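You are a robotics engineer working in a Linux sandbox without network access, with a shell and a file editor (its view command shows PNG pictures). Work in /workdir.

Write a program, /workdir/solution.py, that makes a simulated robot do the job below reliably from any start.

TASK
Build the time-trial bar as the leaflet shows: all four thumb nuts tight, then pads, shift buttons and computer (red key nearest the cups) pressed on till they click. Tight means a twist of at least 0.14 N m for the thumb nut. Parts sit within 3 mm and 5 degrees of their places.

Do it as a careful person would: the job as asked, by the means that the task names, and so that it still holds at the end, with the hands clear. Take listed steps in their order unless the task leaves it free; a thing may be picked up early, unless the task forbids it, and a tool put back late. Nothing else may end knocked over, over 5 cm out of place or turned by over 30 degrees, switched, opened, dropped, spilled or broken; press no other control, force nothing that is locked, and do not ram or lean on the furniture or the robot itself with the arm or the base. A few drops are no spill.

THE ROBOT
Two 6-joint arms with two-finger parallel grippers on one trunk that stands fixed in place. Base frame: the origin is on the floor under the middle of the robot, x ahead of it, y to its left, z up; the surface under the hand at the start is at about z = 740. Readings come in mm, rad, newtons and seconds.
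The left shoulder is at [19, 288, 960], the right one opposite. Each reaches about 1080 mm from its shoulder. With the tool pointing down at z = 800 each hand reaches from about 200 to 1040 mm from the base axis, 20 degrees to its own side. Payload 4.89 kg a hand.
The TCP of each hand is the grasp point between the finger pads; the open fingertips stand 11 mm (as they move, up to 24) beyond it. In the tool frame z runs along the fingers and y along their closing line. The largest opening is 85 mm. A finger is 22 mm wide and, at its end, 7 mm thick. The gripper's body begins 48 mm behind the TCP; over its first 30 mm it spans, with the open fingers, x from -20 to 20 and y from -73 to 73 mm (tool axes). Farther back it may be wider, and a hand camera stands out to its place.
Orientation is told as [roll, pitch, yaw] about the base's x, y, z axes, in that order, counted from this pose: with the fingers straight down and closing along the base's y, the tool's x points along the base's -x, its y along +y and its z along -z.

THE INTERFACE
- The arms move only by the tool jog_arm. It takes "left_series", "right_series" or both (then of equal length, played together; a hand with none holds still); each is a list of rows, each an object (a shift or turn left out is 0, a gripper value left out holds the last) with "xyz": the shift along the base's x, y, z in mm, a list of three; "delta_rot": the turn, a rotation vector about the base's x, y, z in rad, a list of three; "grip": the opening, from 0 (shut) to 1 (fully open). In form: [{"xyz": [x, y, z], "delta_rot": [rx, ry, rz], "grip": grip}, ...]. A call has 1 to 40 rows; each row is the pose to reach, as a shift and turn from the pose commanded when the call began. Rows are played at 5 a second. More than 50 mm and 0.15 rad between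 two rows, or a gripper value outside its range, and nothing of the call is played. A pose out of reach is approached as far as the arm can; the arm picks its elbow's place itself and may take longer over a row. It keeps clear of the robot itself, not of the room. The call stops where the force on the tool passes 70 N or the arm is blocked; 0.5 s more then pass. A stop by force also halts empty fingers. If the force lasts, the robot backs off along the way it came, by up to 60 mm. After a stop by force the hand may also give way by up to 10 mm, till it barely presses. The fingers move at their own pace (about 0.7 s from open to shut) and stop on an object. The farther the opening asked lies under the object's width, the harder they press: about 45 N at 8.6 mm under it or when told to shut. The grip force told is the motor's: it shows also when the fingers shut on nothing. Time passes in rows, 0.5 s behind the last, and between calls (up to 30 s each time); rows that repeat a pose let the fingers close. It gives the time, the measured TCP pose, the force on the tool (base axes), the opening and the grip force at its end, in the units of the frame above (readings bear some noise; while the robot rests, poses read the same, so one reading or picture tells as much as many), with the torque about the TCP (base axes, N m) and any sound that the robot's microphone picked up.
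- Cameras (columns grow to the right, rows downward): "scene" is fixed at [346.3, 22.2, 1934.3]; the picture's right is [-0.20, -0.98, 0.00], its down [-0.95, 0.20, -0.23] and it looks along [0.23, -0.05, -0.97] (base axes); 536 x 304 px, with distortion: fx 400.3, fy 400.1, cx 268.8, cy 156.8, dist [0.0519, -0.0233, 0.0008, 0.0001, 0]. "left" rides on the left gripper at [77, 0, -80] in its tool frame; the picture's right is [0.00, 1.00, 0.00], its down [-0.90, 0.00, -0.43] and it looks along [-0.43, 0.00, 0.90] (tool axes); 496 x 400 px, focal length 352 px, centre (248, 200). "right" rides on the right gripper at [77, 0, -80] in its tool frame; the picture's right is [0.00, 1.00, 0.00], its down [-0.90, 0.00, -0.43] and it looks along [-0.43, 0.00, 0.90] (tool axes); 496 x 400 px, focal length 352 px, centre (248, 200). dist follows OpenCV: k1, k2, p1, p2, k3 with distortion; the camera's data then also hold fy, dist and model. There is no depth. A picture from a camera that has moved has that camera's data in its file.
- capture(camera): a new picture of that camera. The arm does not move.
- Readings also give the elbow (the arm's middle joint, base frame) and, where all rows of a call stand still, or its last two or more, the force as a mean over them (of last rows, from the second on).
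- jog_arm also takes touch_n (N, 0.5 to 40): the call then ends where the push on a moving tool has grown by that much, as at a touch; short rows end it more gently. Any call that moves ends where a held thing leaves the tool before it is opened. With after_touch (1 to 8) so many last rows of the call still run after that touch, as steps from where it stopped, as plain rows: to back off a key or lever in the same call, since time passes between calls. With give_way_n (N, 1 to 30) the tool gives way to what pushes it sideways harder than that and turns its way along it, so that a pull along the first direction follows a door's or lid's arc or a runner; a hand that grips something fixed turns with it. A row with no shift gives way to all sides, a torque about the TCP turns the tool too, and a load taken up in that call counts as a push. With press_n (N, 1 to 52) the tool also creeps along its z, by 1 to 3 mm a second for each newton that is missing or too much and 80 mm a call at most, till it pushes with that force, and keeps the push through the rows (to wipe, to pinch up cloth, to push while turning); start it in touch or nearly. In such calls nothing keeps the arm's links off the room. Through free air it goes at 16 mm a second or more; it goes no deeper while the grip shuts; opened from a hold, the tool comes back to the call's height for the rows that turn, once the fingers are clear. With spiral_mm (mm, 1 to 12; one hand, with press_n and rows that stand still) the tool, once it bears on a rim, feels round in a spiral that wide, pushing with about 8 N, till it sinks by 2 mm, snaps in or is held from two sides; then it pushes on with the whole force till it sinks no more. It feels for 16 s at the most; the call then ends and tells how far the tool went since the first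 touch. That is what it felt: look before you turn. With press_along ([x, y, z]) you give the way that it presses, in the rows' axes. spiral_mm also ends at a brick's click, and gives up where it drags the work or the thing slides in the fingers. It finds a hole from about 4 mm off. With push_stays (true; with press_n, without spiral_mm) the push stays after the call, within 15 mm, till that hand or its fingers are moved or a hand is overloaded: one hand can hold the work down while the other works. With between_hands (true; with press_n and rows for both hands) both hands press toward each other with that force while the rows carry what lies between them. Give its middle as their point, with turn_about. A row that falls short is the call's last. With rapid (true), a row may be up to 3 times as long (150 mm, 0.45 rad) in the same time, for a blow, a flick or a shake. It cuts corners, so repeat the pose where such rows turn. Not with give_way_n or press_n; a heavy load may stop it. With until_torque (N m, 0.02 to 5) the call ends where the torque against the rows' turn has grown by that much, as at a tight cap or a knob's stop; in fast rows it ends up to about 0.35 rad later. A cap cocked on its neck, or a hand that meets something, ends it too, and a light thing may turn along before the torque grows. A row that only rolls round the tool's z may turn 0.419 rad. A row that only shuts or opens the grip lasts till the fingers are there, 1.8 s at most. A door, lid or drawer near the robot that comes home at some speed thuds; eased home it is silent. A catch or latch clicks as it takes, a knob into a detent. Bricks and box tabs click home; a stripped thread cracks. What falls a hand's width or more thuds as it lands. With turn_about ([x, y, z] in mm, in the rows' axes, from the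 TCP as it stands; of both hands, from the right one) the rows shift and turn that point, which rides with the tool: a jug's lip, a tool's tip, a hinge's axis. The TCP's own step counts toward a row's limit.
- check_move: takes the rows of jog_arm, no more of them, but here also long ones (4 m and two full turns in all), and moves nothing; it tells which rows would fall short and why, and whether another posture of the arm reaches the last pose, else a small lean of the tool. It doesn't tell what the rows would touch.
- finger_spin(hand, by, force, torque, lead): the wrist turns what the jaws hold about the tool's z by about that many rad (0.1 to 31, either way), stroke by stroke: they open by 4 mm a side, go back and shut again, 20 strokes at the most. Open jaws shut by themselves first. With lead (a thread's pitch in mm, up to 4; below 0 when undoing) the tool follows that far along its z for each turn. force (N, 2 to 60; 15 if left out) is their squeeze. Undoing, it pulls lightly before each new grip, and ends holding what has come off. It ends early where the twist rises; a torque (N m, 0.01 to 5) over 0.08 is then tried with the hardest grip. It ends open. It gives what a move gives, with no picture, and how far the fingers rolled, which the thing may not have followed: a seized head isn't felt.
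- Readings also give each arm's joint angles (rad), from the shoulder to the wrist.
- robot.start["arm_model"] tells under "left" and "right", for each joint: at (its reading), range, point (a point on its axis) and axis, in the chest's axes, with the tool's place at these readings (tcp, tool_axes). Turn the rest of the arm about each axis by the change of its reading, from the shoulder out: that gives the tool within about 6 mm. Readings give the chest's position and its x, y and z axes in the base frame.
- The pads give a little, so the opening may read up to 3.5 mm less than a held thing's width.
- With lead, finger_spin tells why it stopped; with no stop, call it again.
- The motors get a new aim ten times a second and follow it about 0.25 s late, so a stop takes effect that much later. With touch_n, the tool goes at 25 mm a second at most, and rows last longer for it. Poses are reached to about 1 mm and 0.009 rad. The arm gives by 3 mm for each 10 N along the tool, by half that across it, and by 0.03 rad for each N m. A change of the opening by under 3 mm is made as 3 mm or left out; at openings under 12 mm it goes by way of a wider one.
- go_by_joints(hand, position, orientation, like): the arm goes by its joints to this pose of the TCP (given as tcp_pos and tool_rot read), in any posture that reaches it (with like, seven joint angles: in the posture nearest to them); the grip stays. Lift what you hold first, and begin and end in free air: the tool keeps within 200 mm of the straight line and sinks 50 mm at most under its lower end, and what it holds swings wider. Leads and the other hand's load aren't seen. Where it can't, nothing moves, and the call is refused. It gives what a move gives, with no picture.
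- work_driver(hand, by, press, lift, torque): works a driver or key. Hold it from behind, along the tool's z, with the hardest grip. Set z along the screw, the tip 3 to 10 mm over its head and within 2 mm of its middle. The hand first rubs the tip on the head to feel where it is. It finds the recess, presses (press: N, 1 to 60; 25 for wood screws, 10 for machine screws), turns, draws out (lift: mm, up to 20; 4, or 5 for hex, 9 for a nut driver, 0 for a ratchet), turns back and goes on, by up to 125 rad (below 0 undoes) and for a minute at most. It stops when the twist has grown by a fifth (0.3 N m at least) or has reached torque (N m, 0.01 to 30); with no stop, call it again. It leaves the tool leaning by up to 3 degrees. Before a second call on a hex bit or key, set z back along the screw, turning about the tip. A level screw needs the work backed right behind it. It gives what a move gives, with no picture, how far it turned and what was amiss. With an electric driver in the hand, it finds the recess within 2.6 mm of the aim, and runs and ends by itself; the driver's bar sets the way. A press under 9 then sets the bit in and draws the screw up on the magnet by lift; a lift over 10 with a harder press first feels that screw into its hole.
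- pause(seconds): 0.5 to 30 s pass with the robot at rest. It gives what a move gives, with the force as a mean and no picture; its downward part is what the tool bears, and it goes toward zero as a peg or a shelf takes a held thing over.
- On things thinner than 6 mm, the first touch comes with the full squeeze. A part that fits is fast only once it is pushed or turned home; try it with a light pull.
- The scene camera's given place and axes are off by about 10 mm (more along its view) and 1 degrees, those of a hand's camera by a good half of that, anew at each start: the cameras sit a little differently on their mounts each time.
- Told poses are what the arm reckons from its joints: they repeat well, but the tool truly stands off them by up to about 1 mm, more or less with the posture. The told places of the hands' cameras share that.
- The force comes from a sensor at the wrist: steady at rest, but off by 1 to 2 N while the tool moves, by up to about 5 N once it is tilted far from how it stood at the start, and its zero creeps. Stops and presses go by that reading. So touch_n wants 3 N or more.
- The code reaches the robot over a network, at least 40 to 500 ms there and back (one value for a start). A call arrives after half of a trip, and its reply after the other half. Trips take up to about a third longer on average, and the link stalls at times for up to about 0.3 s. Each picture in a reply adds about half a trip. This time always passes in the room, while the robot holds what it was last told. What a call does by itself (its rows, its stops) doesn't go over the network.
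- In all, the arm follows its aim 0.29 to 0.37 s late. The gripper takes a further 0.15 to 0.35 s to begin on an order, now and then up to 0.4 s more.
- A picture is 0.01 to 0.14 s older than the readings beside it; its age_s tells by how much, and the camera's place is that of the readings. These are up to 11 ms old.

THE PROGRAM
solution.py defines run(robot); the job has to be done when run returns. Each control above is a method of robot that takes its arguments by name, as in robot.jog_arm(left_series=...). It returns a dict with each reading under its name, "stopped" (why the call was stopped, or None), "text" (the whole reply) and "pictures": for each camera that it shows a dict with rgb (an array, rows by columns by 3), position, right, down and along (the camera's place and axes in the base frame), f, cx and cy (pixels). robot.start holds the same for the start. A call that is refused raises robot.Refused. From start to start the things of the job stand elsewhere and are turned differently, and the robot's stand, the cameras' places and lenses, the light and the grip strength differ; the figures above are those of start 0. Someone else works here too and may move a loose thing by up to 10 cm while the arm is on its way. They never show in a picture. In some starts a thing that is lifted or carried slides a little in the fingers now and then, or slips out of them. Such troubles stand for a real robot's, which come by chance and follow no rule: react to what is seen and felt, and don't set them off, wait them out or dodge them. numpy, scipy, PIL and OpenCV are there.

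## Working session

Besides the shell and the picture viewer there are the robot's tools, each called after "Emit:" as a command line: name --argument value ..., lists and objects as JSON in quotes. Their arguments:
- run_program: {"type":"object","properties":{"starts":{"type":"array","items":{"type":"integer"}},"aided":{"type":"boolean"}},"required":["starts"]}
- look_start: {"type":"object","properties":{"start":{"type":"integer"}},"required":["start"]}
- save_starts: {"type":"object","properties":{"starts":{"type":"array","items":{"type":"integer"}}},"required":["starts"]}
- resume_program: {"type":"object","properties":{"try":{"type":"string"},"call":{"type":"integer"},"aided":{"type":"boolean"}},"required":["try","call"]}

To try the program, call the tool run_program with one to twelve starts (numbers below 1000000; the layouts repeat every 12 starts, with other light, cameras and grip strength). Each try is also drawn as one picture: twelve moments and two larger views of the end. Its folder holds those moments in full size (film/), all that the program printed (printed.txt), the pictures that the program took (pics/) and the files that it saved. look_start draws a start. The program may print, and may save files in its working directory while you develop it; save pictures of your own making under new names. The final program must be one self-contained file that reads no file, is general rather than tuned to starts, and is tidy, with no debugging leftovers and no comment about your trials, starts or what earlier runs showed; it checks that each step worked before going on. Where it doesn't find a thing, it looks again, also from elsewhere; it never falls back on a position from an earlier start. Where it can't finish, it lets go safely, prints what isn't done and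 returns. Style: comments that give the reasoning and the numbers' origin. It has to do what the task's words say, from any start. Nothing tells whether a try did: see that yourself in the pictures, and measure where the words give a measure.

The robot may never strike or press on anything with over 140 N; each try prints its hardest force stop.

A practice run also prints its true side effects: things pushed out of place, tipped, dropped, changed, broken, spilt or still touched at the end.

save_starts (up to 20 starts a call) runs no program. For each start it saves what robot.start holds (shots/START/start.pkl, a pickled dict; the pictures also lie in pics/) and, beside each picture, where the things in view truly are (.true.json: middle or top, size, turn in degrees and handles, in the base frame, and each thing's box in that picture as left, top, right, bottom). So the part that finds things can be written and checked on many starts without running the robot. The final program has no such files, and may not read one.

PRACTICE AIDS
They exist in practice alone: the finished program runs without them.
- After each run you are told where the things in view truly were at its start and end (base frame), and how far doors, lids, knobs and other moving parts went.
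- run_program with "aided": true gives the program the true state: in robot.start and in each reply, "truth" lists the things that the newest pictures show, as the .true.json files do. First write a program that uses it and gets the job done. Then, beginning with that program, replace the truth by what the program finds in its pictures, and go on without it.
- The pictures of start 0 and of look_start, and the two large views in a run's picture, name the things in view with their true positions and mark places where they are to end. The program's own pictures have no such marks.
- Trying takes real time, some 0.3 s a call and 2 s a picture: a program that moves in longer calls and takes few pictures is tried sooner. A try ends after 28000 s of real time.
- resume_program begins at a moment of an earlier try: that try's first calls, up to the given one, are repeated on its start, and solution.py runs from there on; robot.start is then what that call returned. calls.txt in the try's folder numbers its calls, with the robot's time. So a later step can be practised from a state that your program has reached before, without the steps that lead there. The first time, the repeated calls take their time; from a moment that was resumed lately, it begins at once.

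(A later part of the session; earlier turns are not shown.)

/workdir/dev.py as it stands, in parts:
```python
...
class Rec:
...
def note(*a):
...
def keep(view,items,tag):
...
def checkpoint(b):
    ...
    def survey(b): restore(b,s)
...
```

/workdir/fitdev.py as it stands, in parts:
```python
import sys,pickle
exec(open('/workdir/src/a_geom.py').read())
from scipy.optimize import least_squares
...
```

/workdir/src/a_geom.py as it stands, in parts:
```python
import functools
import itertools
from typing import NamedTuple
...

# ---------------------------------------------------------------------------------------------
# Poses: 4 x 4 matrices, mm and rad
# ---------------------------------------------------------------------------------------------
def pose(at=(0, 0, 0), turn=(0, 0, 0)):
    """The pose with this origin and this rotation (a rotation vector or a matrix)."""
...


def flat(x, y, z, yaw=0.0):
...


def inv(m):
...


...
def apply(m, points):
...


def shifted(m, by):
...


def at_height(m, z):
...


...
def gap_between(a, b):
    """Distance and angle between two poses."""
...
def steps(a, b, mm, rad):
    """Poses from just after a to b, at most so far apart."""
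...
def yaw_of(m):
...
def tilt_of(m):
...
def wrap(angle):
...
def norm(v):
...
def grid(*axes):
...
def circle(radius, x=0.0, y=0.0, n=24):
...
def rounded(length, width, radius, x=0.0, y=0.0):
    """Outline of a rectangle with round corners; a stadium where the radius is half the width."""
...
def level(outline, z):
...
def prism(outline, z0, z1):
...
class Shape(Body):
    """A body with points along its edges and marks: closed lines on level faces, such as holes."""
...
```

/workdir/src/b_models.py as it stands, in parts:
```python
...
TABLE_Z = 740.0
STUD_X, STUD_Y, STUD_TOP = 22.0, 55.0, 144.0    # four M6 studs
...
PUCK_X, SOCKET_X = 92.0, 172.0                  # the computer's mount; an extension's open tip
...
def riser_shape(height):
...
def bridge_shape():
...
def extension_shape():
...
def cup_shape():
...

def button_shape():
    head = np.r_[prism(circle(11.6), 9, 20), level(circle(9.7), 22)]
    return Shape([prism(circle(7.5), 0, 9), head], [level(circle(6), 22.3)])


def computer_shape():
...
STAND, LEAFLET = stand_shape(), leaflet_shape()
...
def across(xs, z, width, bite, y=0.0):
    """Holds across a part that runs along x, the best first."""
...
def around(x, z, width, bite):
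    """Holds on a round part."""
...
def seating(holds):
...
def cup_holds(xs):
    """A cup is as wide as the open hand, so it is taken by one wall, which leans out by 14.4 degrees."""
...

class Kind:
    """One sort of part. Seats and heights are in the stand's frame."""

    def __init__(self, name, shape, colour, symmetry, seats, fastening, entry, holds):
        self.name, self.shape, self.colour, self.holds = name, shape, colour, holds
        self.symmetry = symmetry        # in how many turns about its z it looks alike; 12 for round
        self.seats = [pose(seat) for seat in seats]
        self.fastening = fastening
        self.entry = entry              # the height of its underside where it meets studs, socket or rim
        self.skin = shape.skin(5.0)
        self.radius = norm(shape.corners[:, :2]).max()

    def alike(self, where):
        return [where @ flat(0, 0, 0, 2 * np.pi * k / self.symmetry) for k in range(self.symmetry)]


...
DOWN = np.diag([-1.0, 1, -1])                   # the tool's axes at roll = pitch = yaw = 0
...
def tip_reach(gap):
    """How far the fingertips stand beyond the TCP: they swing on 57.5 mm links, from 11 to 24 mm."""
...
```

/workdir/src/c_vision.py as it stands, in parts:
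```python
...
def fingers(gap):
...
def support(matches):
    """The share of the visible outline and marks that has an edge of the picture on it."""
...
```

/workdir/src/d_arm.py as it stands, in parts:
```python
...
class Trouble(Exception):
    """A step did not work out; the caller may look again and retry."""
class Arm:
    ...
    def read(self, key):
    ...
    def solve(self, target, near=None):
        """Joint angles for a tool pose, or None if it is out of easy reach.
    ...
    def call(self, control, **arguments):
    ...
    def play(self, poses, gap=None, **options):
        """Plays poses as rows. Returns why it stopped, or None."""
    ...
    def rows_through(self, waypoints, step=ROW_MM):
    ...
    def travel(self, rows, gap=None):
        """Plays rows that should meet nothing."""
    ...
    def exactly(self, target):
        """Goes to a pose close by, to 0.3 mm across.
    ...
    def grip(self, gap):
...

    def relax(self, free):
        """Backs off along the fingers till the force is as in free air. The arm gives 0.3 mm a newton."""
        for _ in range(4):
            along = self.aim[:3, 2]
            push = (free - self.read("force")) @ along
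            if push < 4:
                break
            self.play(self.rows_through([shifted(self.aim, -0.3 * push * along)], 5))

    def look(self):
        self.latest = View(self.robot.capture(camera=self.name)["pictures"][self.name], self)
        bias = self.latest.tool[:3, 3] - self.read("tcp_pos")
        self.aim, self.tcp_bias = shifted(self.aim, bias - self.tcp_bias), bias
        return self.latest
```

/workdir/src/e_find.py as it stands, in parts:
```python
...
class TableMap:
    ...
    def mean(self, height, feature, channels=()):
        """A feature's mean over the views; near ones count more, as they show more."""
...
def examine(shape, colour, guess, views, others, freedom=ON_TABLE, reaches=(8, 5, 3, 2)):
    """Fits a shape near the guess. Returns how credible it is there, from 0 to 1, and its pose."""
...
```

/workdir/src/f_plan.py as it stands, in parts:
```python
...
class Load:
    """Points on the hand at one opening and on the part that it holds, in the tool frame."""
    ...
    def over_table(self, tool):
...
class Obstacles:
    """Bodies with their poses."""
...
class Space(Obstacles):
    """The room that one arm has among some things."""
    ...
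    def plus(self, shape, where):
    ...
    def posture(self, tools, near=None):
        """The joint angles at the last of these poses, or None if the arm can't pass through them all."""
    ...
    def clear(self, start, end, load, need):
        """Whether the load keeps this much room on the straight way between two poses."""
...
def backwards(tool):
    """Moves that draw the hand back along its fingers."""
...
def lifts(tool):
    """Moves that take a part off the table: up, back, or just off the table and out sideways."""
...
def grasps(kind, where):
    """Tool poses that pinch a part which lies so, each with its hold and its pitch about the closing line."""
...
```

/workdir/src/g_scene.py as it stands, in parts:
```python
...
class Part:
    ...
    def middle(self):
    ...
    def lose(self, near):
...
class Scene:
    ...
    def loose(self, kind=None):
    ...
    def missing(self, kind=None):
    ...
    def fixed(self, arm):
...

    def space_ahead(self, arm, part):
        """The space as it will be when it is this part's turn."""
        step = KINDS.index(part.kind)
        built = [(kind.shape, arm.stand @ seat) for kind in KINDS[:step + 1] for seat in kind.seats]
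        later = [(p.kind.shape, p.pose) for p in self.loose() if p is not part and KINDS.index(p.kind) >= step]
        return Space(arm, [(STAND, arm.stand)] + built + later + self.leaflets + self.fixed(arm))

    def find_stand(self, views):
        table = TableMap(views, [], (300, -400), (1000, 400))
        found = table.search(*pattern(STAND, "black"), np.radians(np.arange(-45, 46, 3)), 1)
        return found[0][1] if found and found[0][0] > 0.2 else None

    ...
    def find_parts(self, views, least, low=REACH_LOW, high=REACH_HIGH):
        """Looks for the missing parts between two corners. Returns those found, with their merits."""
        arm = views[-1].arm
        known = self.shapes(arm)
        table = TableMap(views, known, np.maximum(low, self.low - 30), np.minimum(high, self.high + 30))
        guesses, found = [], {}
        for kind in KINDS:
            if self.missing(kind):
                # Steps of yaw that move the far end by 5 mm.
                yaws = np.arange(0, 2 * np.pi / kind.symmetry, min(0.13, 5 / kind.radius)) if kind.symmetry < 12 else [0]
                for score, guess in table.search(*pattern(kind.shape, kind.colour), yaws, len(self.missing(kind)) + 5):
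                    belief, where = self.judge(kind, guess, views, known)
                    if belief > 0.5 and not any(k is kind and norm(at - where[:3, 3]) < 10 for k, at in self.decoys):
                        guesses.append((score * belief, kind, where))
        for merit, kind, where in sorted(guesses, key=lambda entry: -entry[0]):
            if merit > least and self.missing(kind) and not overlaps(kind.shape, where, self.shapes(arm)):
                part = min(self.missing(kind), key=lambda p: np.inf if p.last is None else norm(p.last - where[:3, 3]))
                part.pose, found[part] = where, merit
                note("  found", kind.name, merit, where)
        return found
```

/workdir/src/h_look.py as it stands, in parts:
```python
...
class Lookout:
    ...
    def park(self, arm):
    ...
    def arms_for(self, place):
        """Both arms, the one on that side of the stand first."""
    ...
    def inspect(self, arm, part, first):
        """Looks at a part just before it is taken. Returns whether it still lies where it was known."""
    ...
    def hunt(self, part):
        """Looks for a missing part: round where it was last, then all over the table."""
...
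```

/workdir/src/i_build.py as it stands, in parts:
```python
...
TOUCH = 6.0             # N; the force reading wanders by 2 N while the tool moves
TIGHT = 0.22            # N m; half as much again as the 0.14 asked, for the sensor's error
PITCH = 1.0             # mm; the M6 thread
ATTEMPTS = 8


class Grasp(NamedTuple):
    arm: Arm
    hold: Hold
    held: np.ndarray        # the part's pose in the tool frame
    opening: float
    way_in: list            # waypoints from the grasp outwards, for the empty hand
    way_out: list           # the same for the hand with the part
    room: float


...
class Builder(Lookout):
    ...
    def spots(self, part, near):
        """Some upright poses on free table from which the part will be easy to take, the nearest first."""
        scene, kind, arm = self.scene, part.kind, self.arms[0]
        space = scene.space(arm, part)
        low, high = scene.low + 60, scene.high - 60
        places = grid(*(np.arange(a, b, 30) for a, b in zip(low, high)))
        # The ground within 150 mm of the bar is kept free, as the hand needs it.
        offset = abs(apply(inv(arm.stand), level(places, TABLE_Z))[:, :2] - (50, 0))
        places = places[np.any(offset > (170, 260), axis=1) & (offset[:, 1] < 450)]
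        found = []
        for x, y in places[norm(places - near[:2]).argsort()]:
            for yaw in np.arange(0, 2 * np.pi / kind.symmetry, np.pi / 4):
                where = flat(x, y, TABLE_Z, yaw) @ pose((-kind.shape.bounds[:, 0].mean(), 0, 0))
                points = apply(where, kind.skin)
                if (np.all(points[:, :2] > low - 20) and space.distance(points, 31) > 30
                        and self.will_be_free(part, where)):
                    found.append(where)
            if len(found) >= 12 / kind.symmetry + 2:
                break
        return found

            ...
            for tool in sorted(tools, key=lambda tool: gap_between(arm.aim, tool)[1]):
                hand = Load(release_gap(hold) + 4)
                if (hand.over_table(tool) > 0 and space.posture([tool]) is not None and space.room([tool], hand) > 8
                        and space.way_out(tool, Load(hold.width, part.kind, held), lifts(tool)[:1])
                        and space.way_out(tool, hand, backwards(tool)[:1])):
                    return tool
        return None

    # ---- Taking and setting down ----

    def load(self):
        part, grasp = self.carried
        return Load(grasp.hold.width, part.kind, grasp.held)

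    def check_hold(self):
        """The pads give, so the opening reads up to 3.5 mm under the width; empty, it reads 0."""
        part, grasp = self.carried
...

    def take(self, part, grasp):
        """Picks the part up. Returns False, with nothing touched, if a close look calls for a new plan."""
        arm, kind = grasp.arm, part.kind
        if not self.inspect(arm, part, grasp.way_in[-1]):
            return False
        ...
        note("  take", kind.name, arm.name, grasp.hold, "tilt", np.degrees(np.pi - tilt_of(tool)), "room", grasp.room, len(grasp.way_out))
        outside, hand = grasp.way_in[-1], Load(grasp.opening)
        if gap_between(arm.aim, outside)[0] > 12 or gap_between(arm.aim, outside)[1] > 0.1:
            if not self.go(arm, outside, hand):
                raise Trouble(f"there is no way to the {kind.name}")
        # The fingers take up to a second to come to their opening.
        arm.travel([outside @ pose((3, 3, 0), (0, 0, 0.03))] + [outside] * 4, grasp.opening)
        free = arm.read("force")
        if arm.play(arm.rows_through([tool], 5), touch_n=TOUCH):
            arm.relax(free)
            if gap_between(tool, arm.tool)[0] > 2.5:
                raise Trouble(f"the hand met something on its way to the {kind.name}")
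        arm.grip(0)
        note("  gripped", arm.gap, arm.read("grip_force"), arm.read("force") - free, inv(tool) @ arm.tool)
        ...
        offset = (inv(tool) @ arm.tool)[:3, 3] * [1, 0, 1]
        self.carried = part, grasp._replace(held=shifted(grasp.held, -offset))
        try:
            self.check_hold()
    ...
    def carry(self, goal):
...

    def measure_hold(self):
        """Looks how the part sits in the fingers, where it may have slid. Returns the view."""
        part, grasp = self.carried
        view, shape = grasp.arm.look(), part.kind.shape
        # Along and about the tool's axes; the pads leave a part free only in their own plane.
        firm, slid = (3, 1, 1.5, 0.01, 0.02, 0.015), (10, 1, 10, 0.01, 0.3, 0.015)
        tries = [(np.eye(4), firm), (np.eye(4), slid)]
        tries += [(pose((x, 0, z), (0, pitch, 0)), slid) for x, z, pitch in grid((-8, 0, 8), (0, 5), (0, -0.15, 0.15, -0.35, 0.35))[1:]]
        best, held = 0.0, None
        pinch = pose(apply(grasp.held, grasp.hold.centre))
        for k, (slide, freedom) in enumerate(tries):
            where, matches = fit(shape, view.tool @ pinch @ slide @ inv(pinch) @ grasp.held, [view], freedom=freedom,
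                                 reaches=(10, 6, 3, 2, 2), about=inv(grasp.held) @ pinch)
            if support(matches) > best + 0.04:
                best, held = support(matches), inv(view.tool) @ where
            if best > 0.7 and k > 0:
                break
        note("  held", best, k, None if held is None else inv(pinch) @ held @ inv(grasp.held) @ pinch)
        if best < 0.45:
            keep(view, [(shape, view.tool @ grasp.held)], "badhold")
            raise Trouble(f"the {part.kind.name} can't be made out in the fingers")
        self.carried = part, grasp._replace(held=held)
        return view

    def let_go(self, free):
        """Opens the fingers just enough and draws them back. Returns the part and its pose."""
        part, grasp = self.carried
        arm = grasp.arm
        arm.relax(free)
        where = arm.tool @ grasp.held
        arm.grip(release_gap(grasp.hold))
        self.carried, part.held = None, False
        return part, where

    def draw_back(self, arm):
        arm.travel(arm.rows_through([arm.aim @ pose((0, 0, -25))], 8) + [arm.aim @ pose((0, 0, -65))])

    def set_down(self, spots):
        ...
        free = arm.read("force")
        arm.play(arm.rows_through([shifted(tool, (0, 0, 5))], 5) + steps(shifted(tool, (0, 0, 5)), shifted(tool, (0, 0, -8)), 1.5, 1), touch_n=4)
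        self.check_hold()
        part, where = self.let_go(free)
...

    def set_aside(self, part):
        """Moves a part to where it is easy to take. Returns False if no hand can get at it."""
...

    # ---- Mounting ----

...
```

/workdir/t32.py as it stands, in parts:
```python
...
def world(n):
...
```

```bash
cd /workdir; python - <<'E'
s=open('src/i_build.py').read()
a=s.index('class Grasp(');b=s.index('    # ---- Taking and setting down ----')
s=s[:a]+'''@dataclasses.dataclass
class Grasp:
    arm: Arm
    hold: Hold
    held: np.ndarray        # the part's pose in the tool frame
    opening: float
    way_in: list            # waypoints from the grasp outwards, for the empty hand
    way_out: list           # the same for the hand with the part
    room: float


def release_gap(hold):
    """Openings under 12 mm are made by way of a wider one, which may not have room."""
    return max(hold.width + 6, 14)


def plan_grasp(space, kind, where, tool, hold):
    """The grasp with the tool at this pose, or None if hand or part would not keep clear."""
    held, with_part = inv(tool) @ where, space.plus(kind.shape, where)
    for opening in (hold.width + 14, release_gap(hold) + 1):
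        hand = Load(opening)
        room = min(with_part.room([tool], hand) + 0.5, space.room([tool], hand), space.room([tool], Load(hold.width)))
        if room > 2 and hand.over_table(tool) > 0.5 and space.posture([tool]) is not None:
            way_in = with_part.way_out(tool, hand, backwards(tool))
            way_out = way_in and space.way_out(tool, Load(hold.width, kind, held), lifts(tool))
            if way_out:
                return Grasp(space.arm, hold, held, opening, way_in, way_out, room)
    return None


def best_grasp(spaces, kind, where, sequel=None, seating=False):
    """The plainest grasp, or None. sequel(arm, hold, held) gives the cost of what follows; None rules it out."""
    options = [(3 * rank + 4 * pitch + 0.3 * abs(wrap(yaw_of(tool) - np.pi)) + (0 if hold.seats else 1), space, tool, hold)
               for rank, space in enumerate(spaces) for tool, hold, pitch in grasps(kind, where)
               if not seating or hold.seats and pitch <= kind.lean]
    best, least = None, np.inf
    for cost, space, tool, hold in sorted(options, key=lambda option: option[0]):
        if cost >= least:
            break
        grasp = plan_grasp(space, kind, where, tool, hold)
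        if grasp and not sequel:
            return grasp
        further = sequel(space.arm, hold, grasp.held) if grasp else None
        if further is not None:
            cost += further + 0.4 * max(0, 8 - grasp.room) + 0.5 * (len(grasp.way_out) > 1)
            if cost < least:
                best, least = grasp, cost
    return best


def plan_drag(spaces, kind, where):
    """How the shut fingertips, set on its top, can slide a part to where there is room to pinch it.

    Returns the arm, its way in as waypoints from the part outwards, and the shift; or None.
    """
    column = apply(where, kind.shape.bounds.mean(0)) + np.outer(np.arange(100, -100, -0.5), (0, 0, 1))
    top = column[np.argmax(kind.shape.distance(apply(inv(where), column), 1.0) < 0)]
    tools = []
    for pitch, yaw in itertools.product(np.radians((0, 20, 35, 50, 60)), np.radians(range(0, 360, 30))):
        axes = Rotation.from_euler("yz", (-pitch, yaw)).as_matrix() @ DOWN
        tools.append(pose(top - axes @ (11 * np.sign(pitch), 0, tip_reach(0)), axes))
    hand, points = Load(0), apply(where, kind.skin)
    tools = [(space, tool) for tool in tools for space in spaces if space.room([tool], hand) > NEAR]
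    need = min(2.0, spaces[0].distance(points, 3) - 0.5)
    for length, angle in itertools.product((25, 45, 70, 110), np.radians(range(0, 360, 30))):
        by = length * np.array([np.cos(angle), np.sin(angle), 0])
        if any(spaces[0].distance(points + s * by, 3) < need for s in np.linspace(0, 1, 12)):
            continue
        # The part may lag behind the fingers, so two thirds of the way have to do as well.
        if not all(best_grasp(spaces, kind, shifted(where, s * by)) for s in (0.67, 1)):
            continue
        for space, tool in tools:
            if space.clear(tool, shifted(tool, by), hand, NEAR) and space.way_out(shifted(tool, by), hand, backwards(tool)):
                over = shifted(tool, (0, 0, 4))
                way_in = space.plus(kind.shape, where).way_out(over, hand, backwards(tool))
                if way_in:
                    return space.arm, [over] + way_in, by
    return None


class Builder(Lookout):
    def __init__(self, robot):
        super().__init__(robot)
        self.carried = None     # the part in the hand and its grasp
        self.taken = None       # that part's pose in the tool frame as it was picked up

    # ---- Choosing ----

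    def seat_turn(self, arm, kind, seat, hold, held):
        """The turn of the seat at which the hand fits best, with its cost; None if there is none."""
        space = self.scene.space_with(arm, [(k, s) for k in KINDS[:KINDS.index(kind) + 1] for s in k.seats if s is not seat])
        options = []
        for turned in kind.alike(seat):
            tool = arm.stand @ turned @ inv(held)
            # With the camera on the robot's side the studs and the holes show best.
            options.append((abs(wrap(yaw_of(tool) - np.pi)), turned, tool))
        for cost, turned, tool in sorted(options, key=lambda option: option[0]):
            over = shifted(tool, (0, 0, kind.hover - seat[2, 3]))
            # The fingers fit between pad and cup with 1 mm to spare, so no room is asked for.
            if (space.posture([over, tool, tool @ pose((0, 0, -BACK_OFF))]) is not None
                    and space.room([tool], Load(release_gap(hold))) > -1):
                return cost, turned
        return None

    def seating_grasp(self, kind, seat, spaces, where):
        def sequel(arm, hold, held):
            turn = self.seat_turn(arm, kind, seat, hold, held)
            return 2 * turn[0] if turn else None
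        return best_grasp(spaces, kind, where, sequel, seating=True) if tilt_of(where) < 0.1 else None

    def spaces(self, part):
        return [self.scene.space(arm, part) for arm in self.arms_for(part.middle)]

    def shut_in(self, part, also=()):
        """Whether the bar, as built and with these seats filled too, leaves no way to pinch the part."""
        filled = [(p.kind, p.seat) for p in self.scene.parts if p.seat is not None] + list(also)
        return best_grasp([self.scene.space_with(arm, filled) for arm in self.arms_for(part.middle)], part.kind, part.pose) is None

    def spots(self, part, near):
        """Some upright poses on free table from which the part will be easy to take, the nearest first."""
        scene, kind, arm = self.scene, part.kind, self.arms[0]
        space = scene.space(arm, part)
        low, high = scene.low + 60, scene.high - 60
        places = grid(*(np.arange(a, b, 30) for a, b in zip(low, high)))
        # The ground round the bar is kept free, as the hand needs it.
        offset = abs(apply(inv(arm.stand), level(places, TABLE_Z))[:, :2] - (50, 0))
        places = places[np.any(offset > (170, 260), axis=1) & (offset[:, 1] < 450)]
        seat = next(s for s in kind.seats if not any(p.seat is s for p in scene.parts))
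        found, tried = [], 0
        for x, y in places[norm(places - near[:2]).argsort()]:
            for yaw in np.arange(0, 2 * np.pi / kind.symmetry, np.pi / 4):
                where = flat(x, y, TABLE_Z, yaw) @ pose((-kind.shape.bounds[:, 0].mean(), 0, 0))
                points = apply(where, kind.skin)
                if np.all(points[:, :2] > low - 20) and space.distance(points, 31) > 30:
                    tried += 1
                    spaces = [scene.space_ahead(each, part) for each in self.arms_for(where[:3, 3])]
                    if self.seating_grasp(kind, seat, spaces, where):
                        found.append(where)
            if len(found) >= 12 / kind.symmetry + 2 or tried > 100:
                break
        return found

    def spot_for(self, arm, part, spots, hold, held):
        """The tool pose that sets the part down on the first spot where the hand fits, or None."""
        space, hand = self.scene.space(arm, part), Load(release_gap(hold) + 4)
        for spot in spots:
            tools = [where @ inv(held) for where in part.kind.alike(spot)]
            for tool in sorted(tools, key=lambda tool: gap_between(arm.aim, tool)[1]):
                if (hand.over_table(tool) > 0 and space.room([tool], hand) > 8 and space.posture([tool]) is not None
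                        and space.way_out(tool, Load(hold.width, part.kind, held), lifts(tool)[:1])
                        and space.way_out(tool, hand, backwards(tool)[:1])):
                    return tool
        return None

'''+s[b:]

s=s.replace('''ATTEMPTS = 8
''','''BACK_OFF = 65.0         # mm that the hand draws back from a part that it has let go
ATTEMPTS = 10
''')
s=s.replace('''        self.carried = part, grasp._replace(held=shifted(grasp.held, -offset))
''','''        self.taken = grasp.held = shifted(grasp.held, -offset)
        self.carried = part, grasp
''')
s=s.replace('''        outside, hand = grasp.way_in[-1], Load(grasp.opening)
        if gap_between(arm.aim, outside)[0] > 12 or gap_between(arm.aim, outside)[1] > 0.1:
            if not self.go(arm, outside, hand):
                raise Trouble(f"there is no way to the {kind.name}")
        # The fingers take up to a second to come to their opening.
        arm.travel([outside @ pose((3, 3, 0), (0, 0, 0.03))] + [outside] * 4, grasp.opening)
        free = arm.read("force")
        if arm.play(arm.rows_through([tool], 5), touch_n=TOUCH):
            arm.relax(free)
            if gap_between(tool, arm.tool)[0] > 2.5:
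                raise Trouble(f"the hand met something on its way to the {kind.name}")
''','''        free = self.reach_in(arm, grasp.way_in[-1], tool, grasp.opening)
''')
s=s.replace('''    def take(self, part, grasp):''','''    def reach_in(self, arm, outside, tool, opening):
        """Takes the hand to a pose in free air, then slowly on. Returns the force read in free air."""
        distance, angle = gap_between(arm.aim, outside)
        if (distance > 12 or angle > 0.1) and not self.go(arm, outside, Load(opening)):
            raise Trouble(f"there is no way for the {arm.name} hand")
        # The fingers take up to a second to come to their opening.
        arm.travel([outside @ pose((3, 3, 0), (0, 0, 0.03))] + [outside] * 4, opening)
        free = arm.read("force")
        if arm.play(arm.rows_through([tool], 5), touch_n=TOUCH):
            arm.relax(free)
            if gap_between(tool, arm.tool)[0] > 2.5:
                raise Trouble(f"the {arm.name} hand met something on its way in")
        return free

    def take(self, part, grasp):''')
a=s.index('    def measure_hold(');b=s.index('    def let_go(')
s=s[:a]+'''    def measure_hold(self):
        """Looks how the part sits in the fingers, where it may have slid. Returns the view."""
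        part, grasp = self.carried
        view, kind = grasp.arm.look(), part.kind
        pinch = pose(apply(self.taken, grasp.hold.centre))

        def match(slide, freedom, about):
            where, matches = fit(kind.shape, view.tool @ pinch @ slide @ inv(pinch) @ self.taken, [view],
                                 freedom=freedom, reaches=(10, 6, 3, 2, 2), about=about)
            return support(matches), inv(view.tool) @ where

        # One picture hardly tells the distance of a small part, but the table has fixed its height.
        firm, grasp.held = match(np.eye(4), (1.5, 1.5, 0.15, 0.01, 0.01, 0.02), pose(grasp.hold.centre))
        note("  held", firm, inv(self.taken) @ grasp.held)
        if firm > 0.75 and gap_between(self.taken, grasp.held)[0] < 2:
            return view
        # The pads leave a part free only in their own plane.
        best = 0.0
        for x, z, pitch in grid((0, -8, 8), (0, 5, 10), (0, -0.15, 0.15, -0.35, 0.35)):
            belief, held = match(pose((x, 0, z), (0, pitch, 0)), (10, 1, 10, 0.01, 0.3, 0.015), inv(self.taken) @ pinch)
            if belief > max(best, firm - 0.05):
                best, grasp.held = belief, held
            if best > 0.8:
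                break
        note("  SLID", best, inv(pinch) @ grasp.held @ inv(self.taken) @ pinch)
        keep(view, [(kind.shape, view.tool @ grasp.held)], "slid")
        if max(best, firm) < 0.5:
            grasp.held = self.taken
            raise Trouble(f"the {kind.name} can't be made out in the fingers")
        slide, self.taken = gap_between(self.taken, grasp.held)[0], grasp.held
        if kind.symmetry == 12 and slide > 2:
            raise Trouble(f"the {kind.name} has slid in the fingers")
        return view

'''+s[b:]
s=s.replace("[arm.aim @ pose((0, 0, -65))]","[arm.aim @ pose((0, 0, -BACK_OFF))]")
s=s.replace('''        arm.play(arm.rows_through([shifted(tool, (0, 0, 5))], 5) + steps(shifted(tool, (0, 0, 5)), shifted(tool, (0, 0, -8)), 1.5, 1), touch_n=4)
''','''        arm.play([shifted(tool, (0, 0, z)) for z in (*range(30, 9, -5), *np.arange(8, -10, -1.5))], touch_n=4)
''')
a=s.index('    # ---- Mounting ----')
s=s[:a]+'''    def drag(self, part):
        """Slides a part out of a corner. Returns False if no fingertip can get at it."""
        plan = plan_drag(self.spaces(part), part.kind, part.pose)
        note("drag", part.kind.name, part.pose, plan and (plan[0].name, plan[1][0], plan[2]))
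        if plan is None:
            return False
        arm, way_in, by = plan
        before = part.pose
        if self.inspect(arm, part, way_in[-1]):
            over, outside = (shifted(way_in[k], (part.pose - before)[:3, 3]) for k in (0, -1))
            free = self.reach_in(arm, outside, over, 0)
            arm.play([shifted(over, (0, 0, -z)) for z in range(1, 9)], touch_n=4)
            arm.play([arm.aim] * 4 + arm.rows_through([shifted(arm.aim, by)], 3), press_n=8, press_along=[0, 0, -1])
            arm.relax(free)
            part.pose = shifted(part.pose, by)
            arm.travel([shifted(arm.aim, (0, 0, 3))])
            self.draw_back(arm)
        return True

    def work_free(self, part):
        """Does one thing towards making a part easy to take."""
        if self.set_aside(part) or self.shut_in(part) and self.drag(part):
            return
        skin = apply(part.pose, part.kind.skin)
        others = sorted((other for other in self.scene.loose() if other is not part),
                        key=lambda other: other.kind.shape.distance(apply(inv(other.pose), skin), 200).min())
        if not any(self.set_aside(other) for other in others[:3]) and not self.drag(part):
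            raise Trouble(f"no hand can get at the {part.kind.name}")

    # ---- Mounting ----

    def line_up(self, seat, turned):
        """Brings the part 3 mm over its entry, by pictures that show it together with the stand."""
        part, grasp = self.carried
        arm, kind, stand = grasp.arm, part.kind, grasp.arm.stand
        over = at_height(turned, kind.entry + 3)
        for look in range(4):
            view = self.measure_hold()
            others = [(kind.shape, view.tool @ grasp.held)] + self.scene.built(arm)[1:]
            stand = fit(STAND, arm.stand, [view], others, freedom=(1, 1, 0.5, 0.002, 0.002, 0.003), reaches=(4, 2, 1.5))[0]
            off = inv(stand @ over) @ view.tool @ grasp.held
            note("  line up", off, "stand", inv(arm.stand @ over) @ stand @ over)
            keep(view, [(kind.shape, view.tool @ grasp.held), (STAND, stand)], "lineup")
            if self.seat_turn(arm, kind, seat, grasp.hold, grasp.held) is None:
                raise Trouble(f"the {kind.name} has slid too far in the fingers")
            if look and norm(off[:2, 3]) < 0.4 and abs(off[2, 3]) < 1.5 and gap_between(np.eye(4), off)[1] < 0.02:
                break
            arm.exactly(stand @ over @ inv(grasp.held))
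        return stand

    def height(self, stand):
        """How high the underside of the held part is on the stand."""
        grasp = self.carried[1]
        return (inv(stand) @ grasp.arm.tool @ grasp.held)[2, 3]

    def lower(self, stand, seat):
        """Lowers the part till it bears, feeling for the way in if it catches. Returns whether it is in."""
        part, grasp = self.carried
        arm, kind = grasp.arm, part.kind
        start, height = arm.aim, self.height(stand)
        # Slowly where it may meet something, as a stop takes 0.3 s.
        levels = [*np.arange(height - 1.3, kind.entry - 3, -1.3), *np.arange(kind.entry - 3, seat[2, 3] + 3, -4)]
        levels += [*np.arange(min(seat[2, 3] + 3, levels[-1] - 1.3), seat[2, 3] - 5, -1.3)]
        arm.play([shifted(start, (0, 0, z - height)) for z in levels], touch_n=TOUCH)
        self.check_hold()
        note("  lowered", self.height(stand) - seat[2, 3], arm.read("force"), arm.heard)
        if self.height(stand) > seat[2, 3] + kind.proud or kind.fastening == "screw":
            arm.play([arm.aim] * 3, press_n=12, spiral_mm=3, press_along=[0, 0, -1])
            self.check_hold()
            note("  felt", self.height(stand) - seat[2, 3], arm.read("force"), arm.reading["stopped"], arm.heard)
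        return self.height(stand) <= seat[2, 3] + kind.proud

    def screw_tight(self, arm):
        """Spins the nut between the fingers down till the twist rises."""
        for _ in range(5):
            reading = arm.call("finger_spin", hand=arm.name, by=31, lead=PITCH, torque=TIGHT)
            note("  spin", reading.get("fingers rolled"), arm.tool[2, 3] - TABLE_Z, reading["stopped"], arm.heard)
            if reading["stopped"]:
                return "twist" in reading["stopped"]
        return False

    def press_till_click(self, arm):
        """Push fits take up to 45 N; no more is used than this one needs."""
        for force in range(12, 53, 8):
            if arm.heard:
                break
            arm.play([arm.aim] * 6, press_n=force, press_along=[0, 0, -1])
            note("  press", force, self.height(arm.stand), arm.read("force"), arm.heard)
        return bool(arm.heard)

    def put_on(self, seat):
        part, grasp = self.carried
        arm, kind = grasp.arm, part.kind
        turned = self.seat_turn(arm, kind, seat, grasp.hold, grasp.held)[1]
        self.carry(arm.stand @ at_height(turned, kind.hover) @ inv(grasp.held))
        for _ in range(3):
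            stand = self.line_up(seat, turned)
            free, arm.heard = arm.read("force"), ""
            if self.lower(stand, turned):
                break
            arm.relax(free)
            arm.travel(arm.rows_through([shifted(arm.aim, (0, 0, kind.entry + 8 - self.height(stand)))], 5))
        else:
            raise Trouble(f"the {kind.name} doesn't go onto its seat")
        if kind.fastening == "click" and not self.press_till_click(arm):
            arm.relax(free)
            raise Trouble(f"the {kind.name} doesn't click home")
        if kind.fastening == "screw":
            arm.relax(free)
            self.carried = None
            part.lose(arm.tool[:3, 3])
            if not self.screw_tight(arm):
                raise Trouble("a thumb nut doesn't come tight")
        else:
            note("  let go", inv(stand @ turned) @ self.let_go(free)[1])
        self.draw_back(arm)
        view = arm.look()
        belief, where = examine(kind.shape, kind.colour, stand @ seat, [view], self.scene.built(arm), (2, 2, 2, 0.02, 0.02, 0.03))
        note("  seated", belief, inv(stand @ seat) @ where)
        keep(view, [(kind.shape, where)], "seated")
        part.seat = seat

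    def recover(self):
        """Gets the hand free and empty after something went wrong."""
        arm = self.busy
        if arm is None:
            return
        if self.carried:
            arm.grip(0)
            if arm.gap < 1.2:
                note("  DROPPED", self.carried[0].kind.name, inv(arm.stand) @ arm.tool)
                self.carried[0].lose(arm.tool[:3, 3])
                self.carried = None
        load = self.load() if self.carried else Load(arm.gap)
        moves = lifts(arm.aim) if self.carried else backwards(arm.aim)
        if self.scene.space(arm).room([arm.aim], load) <= WIDE or load.over_table(arm.aim) <= WIDE:
            way = self.scene.space(arm).way_out(arm.aim, load, moves) or [arm.aim @ pose((0, 0, -BACK_OFF))]
            arm.travel(arm.rows_through(way, 10))
        if self.carried:
            self.set_down(self.spots(self.carried[0], arm.tool[:3, 3]))

    def mount(self, kind, seat):
        """One try at filling a seat, or at what has to be done first. Returns whether it is filled."""
        scene = self.scene
        if not scene.loose(kind):
            self.hunt(scene.missing(kind)[0])
            if not scene.loose(kind):
                raise Trouble(f"a {kind.name} is not to be found")
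        place = apply(self.arms[0].stand, seat[:3, 3] * [1, 5, 1])
        parts = sorted(scene.loose(kind), key=lambda part: norm(part.middle - place))
        options = ((part, self.seating_grasp(kind, seat, self.spaces(part), part.pose)) for part in parts)
        part, grasp = next((option for option in options if option[1]), (parts[0], None))
        # What this step would shut in is fetched out while that can still be done.
        first = next((other for other in scene.loose() if other is not part
                      and self.shut_in(other, [(kind, seat)]) and not self.shut_in(other)), None)
        if first or not grasp:
            self.work_free(first or part)
        elif self.take(part, grasp):
            self.put_on(seat)
        return part.seat is seat

    def fill(self, kind, seat):
        for _ in range(ATTEMPTS):
            try:
                self.recover()
                if self.mount(kind, seat):
                    return
            except Trouble as trouble:
                print(f"Trying again: {trouble}.")
                note("  TROUBLE", trouble, self.busy and (self.busy.tool, self.busy.gap, self.busy.read("force")))
        raise Trouble(f"the {kind.name} could not be mounted")

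    def build(self):
        self.survey()
        for kind in KINDS:
            for seat in kind.seats:
                if not any(part.seat is seat for part in self.scene.parts):
                    note("STEP", kind.name, seat[:3, 3])
                    checkpoint(self)
                    self.fill(kind, seat)


def run(robot):
    builder = Builder(robot)
    try:
        builder.build()
        print("The bar is built.")
    except Trouble as trouble:
        print(f"Not done: {trouble}.")
    if builder.busy:
        builder.park(builder.busy)
'''
open('src/i_build.py','w').write(s)

s=open('src/a_geom.py').read()
s=s.replace("import functools\n","import dataclasses\nimport functools\n")
open('src/a_geom.py','w').write(s)

s=open('src/g_scene.py').read()
s=s.replace('''    def space_ahead(self, arm, part):''','''    def space_with(self, arm, filled):
        """The space as it would be with these seats filled and no loose parts about."""
        built = [(kind.shape, arm.stand @ seat) for kind, seat in filled]
        return Space(arm, [(STAND, arm.stand)] + built + self.leaflets + self.fixed(arm))

    def space_ahead(self, arm, part):''')
a=s.index("        step = KINDS.index(part.kind)");b=s.index("    def find_stand")
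s=s[:a]+'''        step = KINDS.index(part.kind)
        built = self.space_with(arm, [(kind, seat) for kind in KINDS[:step + 1] for seat in kind.seats])
        return Space(arm, built.things + [(p.kind.shape, p.pose) for p in self.loose() if p is not part])

'''+s[b:]
open('src/g_scene.py','w').write(s)

s=open('src/b_models.py').read()
a=s.index('class Kind:');b=s.index('# ---------------------------------------------------------------------------------------------\n# The hand')
s=s[:a]+'''@dataclasses.dataclass(eq=False)
class Kind:
    """One sort of part. Seats and heights are in the stand's frame."""
    name: str
    shape: Shape
    colour: str
    symmetry: int               # in how many turns about its z it looks alike
    seats: list
    holds: list
    fastening: str = "stack"
    entry: float = STUD_TOP     # the height of its underside where it meets studs, socket or rim
    proud: float = 3.0          # how far over its seat it may stop, once it is in, under a light push
    lean: float = 0.25          # rad that the fingers may lean as they seat it

    def __post_init__(self):
        self.skin = self.shape.skin(5.0)
        self.radius = norm(self.shape.corners[:, :2]).max()
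        self.hover = max(self.entry, STUD_TOP) + 22

    def alike(self, where):
        return [where @ flat(0, 0, 0, 2 * np.pi * k / self.symmetry) for k in range(self.symmetry)]


def pair(z, x=0.0):
    return [pose((x, STUD_Y, z)), pose((x, -STUD_Y, z))]


ROUND = 12

# In the order of the leaflet's steps. Each seat lies on top of the part before.
KINDS = [
    Kind("red riser", riser_shape(20), "red", 2, pair(80),
         seating(across((0,), 10, 28, 6)) + across((-25, 25), 10, 28, 6)),
    Kind("silver riser", riser_shape(10), "silver", 2, pair(100),
         seating(across((0,), 5, 28, 3)) + across((-25, 25), 5, 28, 3)),
    Kind("bridge", bridge_shape(), "blue", 1, [pose((0, 0, 110))],
         seating(across((30, 45), 4, 23.6, 2.5)) + across((60,), 4, 23.6, 2.5) + around(PUCK_X, 4, 32, 2.5)[:1]
         + [hold for y in (-STUD_Y, STUD_Y) for hold in across((28, -28), 4, 28, 2.5, y)]),
    Kind("extension", extension_shape(), "black", 1, pair(118),
         seating(across((38,), 6, 28, 3.5)) + across((80, 112), 11.5, 21.4, 7) + across((5, -30), 6, 28, 3.5)
         + around(SOCKET_X, 70, 23, 10), proud=4),
    Kind("cup", cup_shape(), "white", 2, pair(130), seating(cup_holds((0,))) + cup_holds((-28, 28))),
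    # A nut drops 4.5 mm onto its stud before the thread takes, and is spun about the tool's axis.
    Kind("thumb nut", nut_shape(), "yellow", ROUND, pair(134, -STUD_X) + pair(134, STUD_X),
         seating(around(0, 7, 20, 3.5)), "screw", proud=8, lean=0),
    Kind("pad", Shape([prism(rounded(87.4, 53.6, 2.5), 0, 20.5)]), "dark", 2, pair(134),
         seating(across((0,), 15, 53.6, 4)) + across((-25, 25), 12, 53.6, 6), "click", entry=150, proud=13),
    # The extensions' tips may be out of reach for upright fingers.
    Kind("shift button", button_shape(), "orange", ROUND, pair(197, SOCKET_X),
         seating(around(0, 15, 23.2, 4)), "click", entry=206, proud=6, lean=0.65),
    Kind("computer", computer_shape(), "any", 1, [pose((PUCK_X, 0, 118))],
         seating(across((0,), 11, 46, 5)) + across((-15, 15), 11, 46, 5), "click", entry=122, proud=5)]


'''+s[b:]
s=s.replace('''def button_shape():''','''def nut_shape():
    return Shape([prism(circle(10), 0, 12)], [level(circle(3.5, n=16), z) for z in (0, 12)])


def button_shape():''')
open('src/b_models.py','w').write(s)
for f in ('g_scene','i_build'):
    s=open(f'src/{f}.py').read().replace("kind.symmetry < 12","kind.symmetry < ROUND").replace("kind.symmetry == 12","kind.symmetry == ROUND").replace("12 / kind.symmetry","ROUND / kind.symmetry");open(f'src/{f}.py','w').write(s)

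s=open('src/d_arm.py').read()
a=s.index('    def relax(');b=s.index('    def look(')
s=s[:a]+'''    def relax(self, free):
        """Gives way till the force is as in free air. The arm yields by up to 0.3 mm a newton."""
        for _ in range(4):
            push = self.read("force") - free
            if norm(push) < 4:
                break
            self.play(self.rows_through([shifted(self.aim, 0.25 * push)], 5))

'''+s[b:]
open('src/d_arm.py','w').write(s)
E
cat > t29.py <<'E'
# offline planning check on surveyed scenes
from t32 import *
for n in map(int,sys.argv[1:]):
    b=world(n);sc=b.scene;t0=time.time();print('==',n,flush=True);S=b.arms[0].stand
    import dev
    dev.note=lambda *a:None
    def take(p,g):
        print('   take',p.kind.name,(p.pose[:2,3]-S[:2,3]).round(),g.arm.name,np.round(g.hold.centre).tolist(),'tilt',round(180-deg(tilt_of(p.pose@inv(g.held)))),'room',round(float(g.room),1),len(g.way_out),end='') if g.room<5 or len(g.way_out)>1 or not g.hold.seats or tilt_of(g.held)<2.8 else None
        b.carried=p,g;p.pose=None;p.held=True;return True
    def set_down(spots):
        p,g=b.carried;p.pose=b.spot_for(g.arm,p,spots,g.hold,g.held)@g.held;p.held=False;print(' -> aside',p.kind.name,(p.pose[:2,3]-S[:2,3]).round(),flush=True)
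    def put_on(seat):
        p,g=b.carried;p.seat=seat;p.held=False;print(' .',end='',flush=True)
    def drag(p):
        pl=plan_drag(b.spaces(p),p.kind,p.pose);print('   drag',p.kind.name,pl and (pl[0].name,fmt(pl[1][0]),pl[2]))
        if pl: p.pose=shifted(p.pose,pl[2])
        return pl is not None
    b.take,b.set_down,b.put_on,b.drag=take,set_down,put_on,drag;b.recover=lambda:None;b.survey=lambda:None
    try: b.build()
    except Trouble as e: print('FAIL',e)
    print('   t',round(time.time()-t0),flush=True)
E
(timeout 550 python t29.py 0 1 2 4 7 > o1.txt 2>&1 & timeout 550 python t29.py 8 9 10 11 > o2.txt 2>&1; wait); cat o1.txt o2.txt | cut -c1-260
```

```text
== 0
 . . . . .   take extension [121. 160.] left [172.0, 0.0, 70.0] tilt 0 room 7.6 3 -> aside extension [ 47. 271.]
 .   take extension [ -20. -198.] right [172.0, 0.0, 70.0] tilt 0 room 7.6 3 -> aside extension [ 183. -347.]
 . .   take cup [-55. 521.] left [0.0, 39.0, 15.0] tilt 28 room 5.3 1 -> aside cup [-57. 435.]
 . . . .   take thumb nut [-68. -34.] right [0, 0, 7] tilt 36 room 4.0 1 -> aside thumb nut [-147.  -45.]
 . . . . . .   t 16
== 1
 . . . . . . . . . . .   take thumb nut [-84. -59.] right [0, 0, 7] tilt 24 room 7.6 1 -> aside thumb nut [-148.  -73.]
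 .   drag thumb nut None
 -> aside pad [-268.  -43.]
   drag thumb nut None
 -> aside pad [-268.  -43.]
   drag thumb nut None
 -> aside pad [-268.  -43.]
   drag thumb nut None
 -> aside pad [-268.  -43.]
   drag thumb nut None
 -> aside pad [-268.  -43.]
   drag thumb nut None
 -> aside pad [-268.  -43.]
   drag thumb nut None
 -> aside pad [-268.  -43.]
   drag thumb nut None
 -> aside pad [-268.  -43.]
   drag thumb nut None
 -> aside pad [-268.  -43.]
   drag thumb nut None
 -> aside pad [-268.  -43.]
FAIL the thumb nut could not be mounted
   t 385
== 2
 . . . . . -> aside thumb nut [-148.   95.]
 .   take extension [ 113. -175.] right [172.0, 0.0, 70.0] tilt 0 room 7.6 3 -> aside extension [   2. -264.]
 . . . . .   take thumb nut [-73.  -4.] right [0, 0, 7] tilt 24 room 4.3 1 -> aside thumb nut [-148.    5.]
 .   take thumb nut [ -64. -110.] right [0, 0, 7] tilt 24 room 7.6 1 -> aside thumb nut [-148. -115.]
 . . . . . .   t 14
== 4
 . . . .   take shift button [ 61. -35.] right [0, 0, 15] tilt 12 room 2.4 1 -> aside shift button [-147.  -34.]
 . . . . . . . . -> aside thumb nut [ 183. -274.]
 . .   drag pad ('right', '[ 772.26 -105.83  789.59] [180.  20. -90.]', array([45.,  0.,  0.]))
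 .   take shift button [-147.  -34.] right [0, 0, 15] tilt 24 room 7.5 1 . .   take computer [ 308. -325.] right [0.0, 0.0, 11.0] tilt 24 room 7.6 1 -> aside computer [ 303. -334.]
 .   t 48
== 7
 . . .   drag silver riser ('left', '[853.85 561.38 780.98] [-180.   20. -120.]', array([-95.26, -55.  ,   0.  ]))
 . .   take shift button [ 55. 112.] left [0, 0, 15] tilt 12 room 4.2 1 -> aside shift button [-57. 274.]
   take extension [ 50. 258.] left [172.0, 0.0, 70.0] tilt 0 room 7.6 1 -> aside extension [ 61. 274.]
 .   take extension [  10. -218.] right [172.0, 0.0, 70.0] tilt 0 room 7.6 3 -> aside extension [   1. -266.]
 . . . . .   take thumb nut [-16. 209.] left [0, 0, 7] tilt 24 room 6.0 1 -> aside thumb nut [  3. 274.]
 .   take thumb nut [-51. 101.] left [0, 0, 7] tilt 24 room 3.6 1 -> aside thumb nut [-147.   94.]
 . . . .   take shift button [ 316. -259.] right [0, 0, 15] tilt 24 room 7.5 1 . .   t 37
== 8
 .   drag red riser ('right', '[ 666.51 -228.9   788.51] [180.   0. -90.]', array([25.,  0.,  0.]))
   take red riser [  92. -144.] right [0.0, 0.0, 10.0] tilt 12 room 7.4 3 . . . .   take extension [  11. -262.] right [38.0, 0.0, 6.0] tilt 12 room 2.8 1 .   take extension [-80. 548.] left [172.0, 0.0, 70.0] tilt 24 room 7.6 1 -> aside extension [-27. 487.]
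 . . . . . .   take thumb nut [-41. 106.] left [0, 0, 7] tilt 36 room 2.3 1 -> aside thumb nut [-147.   95.]
 . . . . . .   t 14
== 9
 .   take red riser [-85.  61.] left [-25.0, 0.0, 10.0] tilt 0 room 6.2 1 -> aside red riser [-147.   56.]
 . .   take silver riser [168. 232.] left [25.0, 0.0, 5.0] tilt 12 room 7.6 1 -> aside silver riser [123. 386.]
 . .   take pad [ 57. 110.] left [-25.0, 0.0, 12.0] tilt 12 room 3.4 3 -> aside pad [-147.   86.]
 . . . . . .   take thumb nut [ 113. -143.] right [0, 0, 7] tilt 0 room 4.4 1 . . . . . . .   t 9
== 10
 . . . . .   take extension [-44. 204.] left [38.0, 0.0, 6.0] tilt 0 room 7.6 3 .   take extension [  33. -207.] right [172.0, 0.0, 70.0] tilt 0 room 7.6 3 -> aside extension [  79. -250.]
 . . . . . -> aside thumb nut [ 65. 397.]
 .   drag thumb nut ('right', '[ 501.36 -166.68  780.3 ] [180.  50. 180.]', array([-25.,   0.,   0.]))
   take thumb nut [-62. -80.] right [0, 0, 7] tilt 24 room 3.5 1 -> aside thumb nut [-145.  -83.]
 . . . . . .   t 46
== 11
 . . .   take silver riser [-148.  512.] left [0.0, 0.0, 5.0] tilt 36 room 7.6 1 -> aside silver riser [-148.  435.]
 .   take bridge [125.  81.] left [45.0, 0.0, 4.0] tilt 0 room 7.7 3 .   take extension [ -6. 264.] left [38.0, 0.0, 6.0] tilt 0 room 3.0 1 . . . . . -> aside thumb nut [ -28. -285.]
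 .   take thumb nut [-60. 106.] left [0, 0, 7] tilt 24 room 7.6 1 -> aside thumb nut [-148.  105.]
 .   take thumb nut [-68.  29.] left [0, 0, 7] tilt 48 room 5.5 1 -> aside thumb nut [-148.   15.]
 . .   take pad [ 51. 474.] left [0.0, 0.0, 15.0] tilt 24 room 7.7 1 -> aside pad [ 62. 435.]
 . . . .   t 15
```

```bash
cd /workdir; python - <<'E'
s=open('src/i_build.py').read()
a=s.index('    def work_free(');b=s.index('    # ---- Mounting ----')
s=s[:a]+'''    def work_free(self, part):
        """Does one thing towards making a part easy to take. Returns False if there is none."""
        if self.set_aside(part) or self.shut_in(part) and self.drag(part):
            return True
        skin = apply(part.pose, part.kind.skin)
        gaps = {other: Obstacles([(other.kind.shape, other.pose)]).distance(skin, 90)
                for other in self.scene.loose() if other is not part}
        return any(self.set_aside(other) for other in sorted(gaps, key=gaps.get) if gaps[other] < 90) or self.drag(part)

'''+s[b:]
a=s.index("        # What this step would shut in");b=s.index("    def fill(")
s=s[:a]+'''        # What this step would shut in is fetched out while that can still be done.
        if any(self.shut_in(other, [(kind, seat)]) and self.work_free(other) for other in scene.loose() if other is not part):
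            return False
        if grasp:
            if self.take(part, grasp):
                self.put_on(seat)
        elif not any(self.work_free(part) for part in parts):
            raise Trouble(f"no hand can get at the {kind.name}")
        return part.seat is seat

'''+s[b:]
s=s.replace("elif not any(self.work_free(part) for part in parts)","elif not any(self.work_free(each) for each in parts)")
open('src/i_build.py','w').write(s)
E
(timeout 550 python t29.py 1 > o1.txt 2>&1 & timeout 550 python t29.py 4 10 > o2.txt 2>&1; wait); cat o1.txt o2.txt | cut -c1-260
```

```text
== 1
   drag thumb nut None
 -> aside bridge [-171.   24.]
   drag thumb nut None
   drag thumb nut None
 .   drag thumb nut None
   drag thumb nut None
 .   drag thumb nut None
   drag thumb nut None
 .   drag thumb nut None
   drag thumb nut None
 .   drag thumb nut None
   drag thumb nut None
 .   drag thumb nut None
   drag thumb nut None
 .   drag thumb nut None
   drag thumb nut None
 .   drag thumb nut None
   drag thumb nut None
 .   drag thumb nut None
   drag thumb nut None
 .   drag thumb nut None
   drag thumb nut None
 .== 4
   drag pad ('right', '[ 772.26 -107.88  787.29] [180.   0. -90.]', array([ 21.65, -12.5 ,   0.  ]))
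 . . . .   take shift button [ 61. -35.] right [0, 0, 15] tilt 12 room 2.4 1 -> aside shift button [-147.  -34.]
 . . . .   take pad [  95. -134.] right [25.0, 0.0, 12.0] tilt 12 room 2.7 3 -> aside pad [  93. -274.]
 . . . . -> aside thumb nut [ 183. -274.]
 . . .   take shift button [-147.  -34.] right [0, 0, 15] tilt 24 room 7.5 1 . .   take computer [ 308. -325.] right [0.0, 0.0, 11.0] tilt 24 room 7.6 1 -> aside computer [ 303. -334.]
 .   t 36
== 10
   drag thumb nut ('right', '[ 501.36 -166.68  780.3 ] [180.  50. 180.]', array([-25.,   0.,   0.]))
 . . . . .   take extension [-44. 204.] left [38.0, 0.0, 6.0] tilt 0 room 7.6 3 .   take extension [  33. -207.] right [172.0, 0.0, 70.0] tilt 0 room 7.6 3 -> aside extension [  79. -250.]
 . . . . . -> aside thumb nut [ 65. 397.]
 .   take thumb nut [-62. -80.] right [0, 0, 7] tilt 24 room 3.5 1 -> aside thumb nut [-145.  -83.]
 . . . . . .   t 17
```

```bash
cd /workdir; cat > t34.py <<'E'
from t32 import *
b=world(1);sc=b.scene;S=b.arms[0].stand
p=min(sc.loose(KIND['thumb nut']),key=lambda p:norm(p.middle[:2]-S[:2,3]-(37,-85)));print(fmt(inv(S)@p.pose))
for q in sc.loose(KIND['bridge']): print(fmt(inv(S)@q.pose));q.pose=None
sp=b.spaces(p);top=p.pose[:3,3]+(0,0,12);hand=Load(0)
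for pitch in (0,20,35,50,60):
    row=[]
    for yaw in range(-180,180,30):
        axes=Rotation.from_euler("yz",(-rad(pitch),rad(yaw))).as_matrix()@DOWN;t=pose(top-axes@(11*np.sign(pitch),0,tip_reach(0)),axes)
        row.append(f"{sp[0].room([t],hand):5.1f}"+''.join('y' if s.posture([t]) is not None else ('-' if s.arm.solve(t) is None else 'c') for s in sp))
    print(pitch,*row)
for by in ((25,0,0),(45,0,0),(70,0,0),(-110,0,0)):
    g=best_grasp(sp,p.kind,shifted(p.pose,by));print(by,g and (g.arm.name,g.room,fmt(shifted(p.pose,by)@inv(g.held))))
E
python t34.py
```

```text
[ 37.87 -88.52  -0.88] [0.06 0.07 3.73]
[115.13   0.5   -1.06] [ 0.01  0.25 -0.  ]
0  -9.7yy -10.2yy -10.2yy  -9.9yy  -9.6yy  -9.6yy  -9.7yy -10.2yy -10.6yy  -9.9yy  -9.9yy  -9.9y-
20  -8.5-y -10.4yy -10.3yy -10.3yy -10.3yy -10.3yy -10.3yy -10.5yy -10.3yy -10.3yy -10.1y-  -8.6y-
35  -3.2--  -9.1-y  -9.6yy -10.9yc -11.1yy -10.6yy -10.5yy -10.6yy -11.8yy -11.0y- -12.2y-  -1.6y-
50   8.6--  -4.1-- -10.4yy -11.9yy -12.4cc -14.3yy -10.8yy -11.9yy -14.1yy -11.6y- -14.1y-  -7.7y-
60  -7.2--   0.8--  -9.2-y -16.3yc -18.4cc -16.6cc -10.3cc -11.4cy -13.2yc -12.2y- -12.8y- -12.1y-
(25, 0, 0) ('right', np.float64(4.552189284212062), '[ 714.85 -126.68  767.58] [179.99  12.   -26.28]')
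(45, 0, 0) ('right', np.float64(7.58555), '[ 733.09 -125.81  767.14] [-179.99    0.   -176.28]')
(70, 0, 0) ('right', np.float64(7.58555), '[ 758.09 -125.81  767.14] [-179.99    0.   -176.28]')
(-110, 0, 0) ('right', np.float64(3.984068416961506), '[ 574.39 -123.98  768.2 ] [-179.99   24.    153.73]')
```

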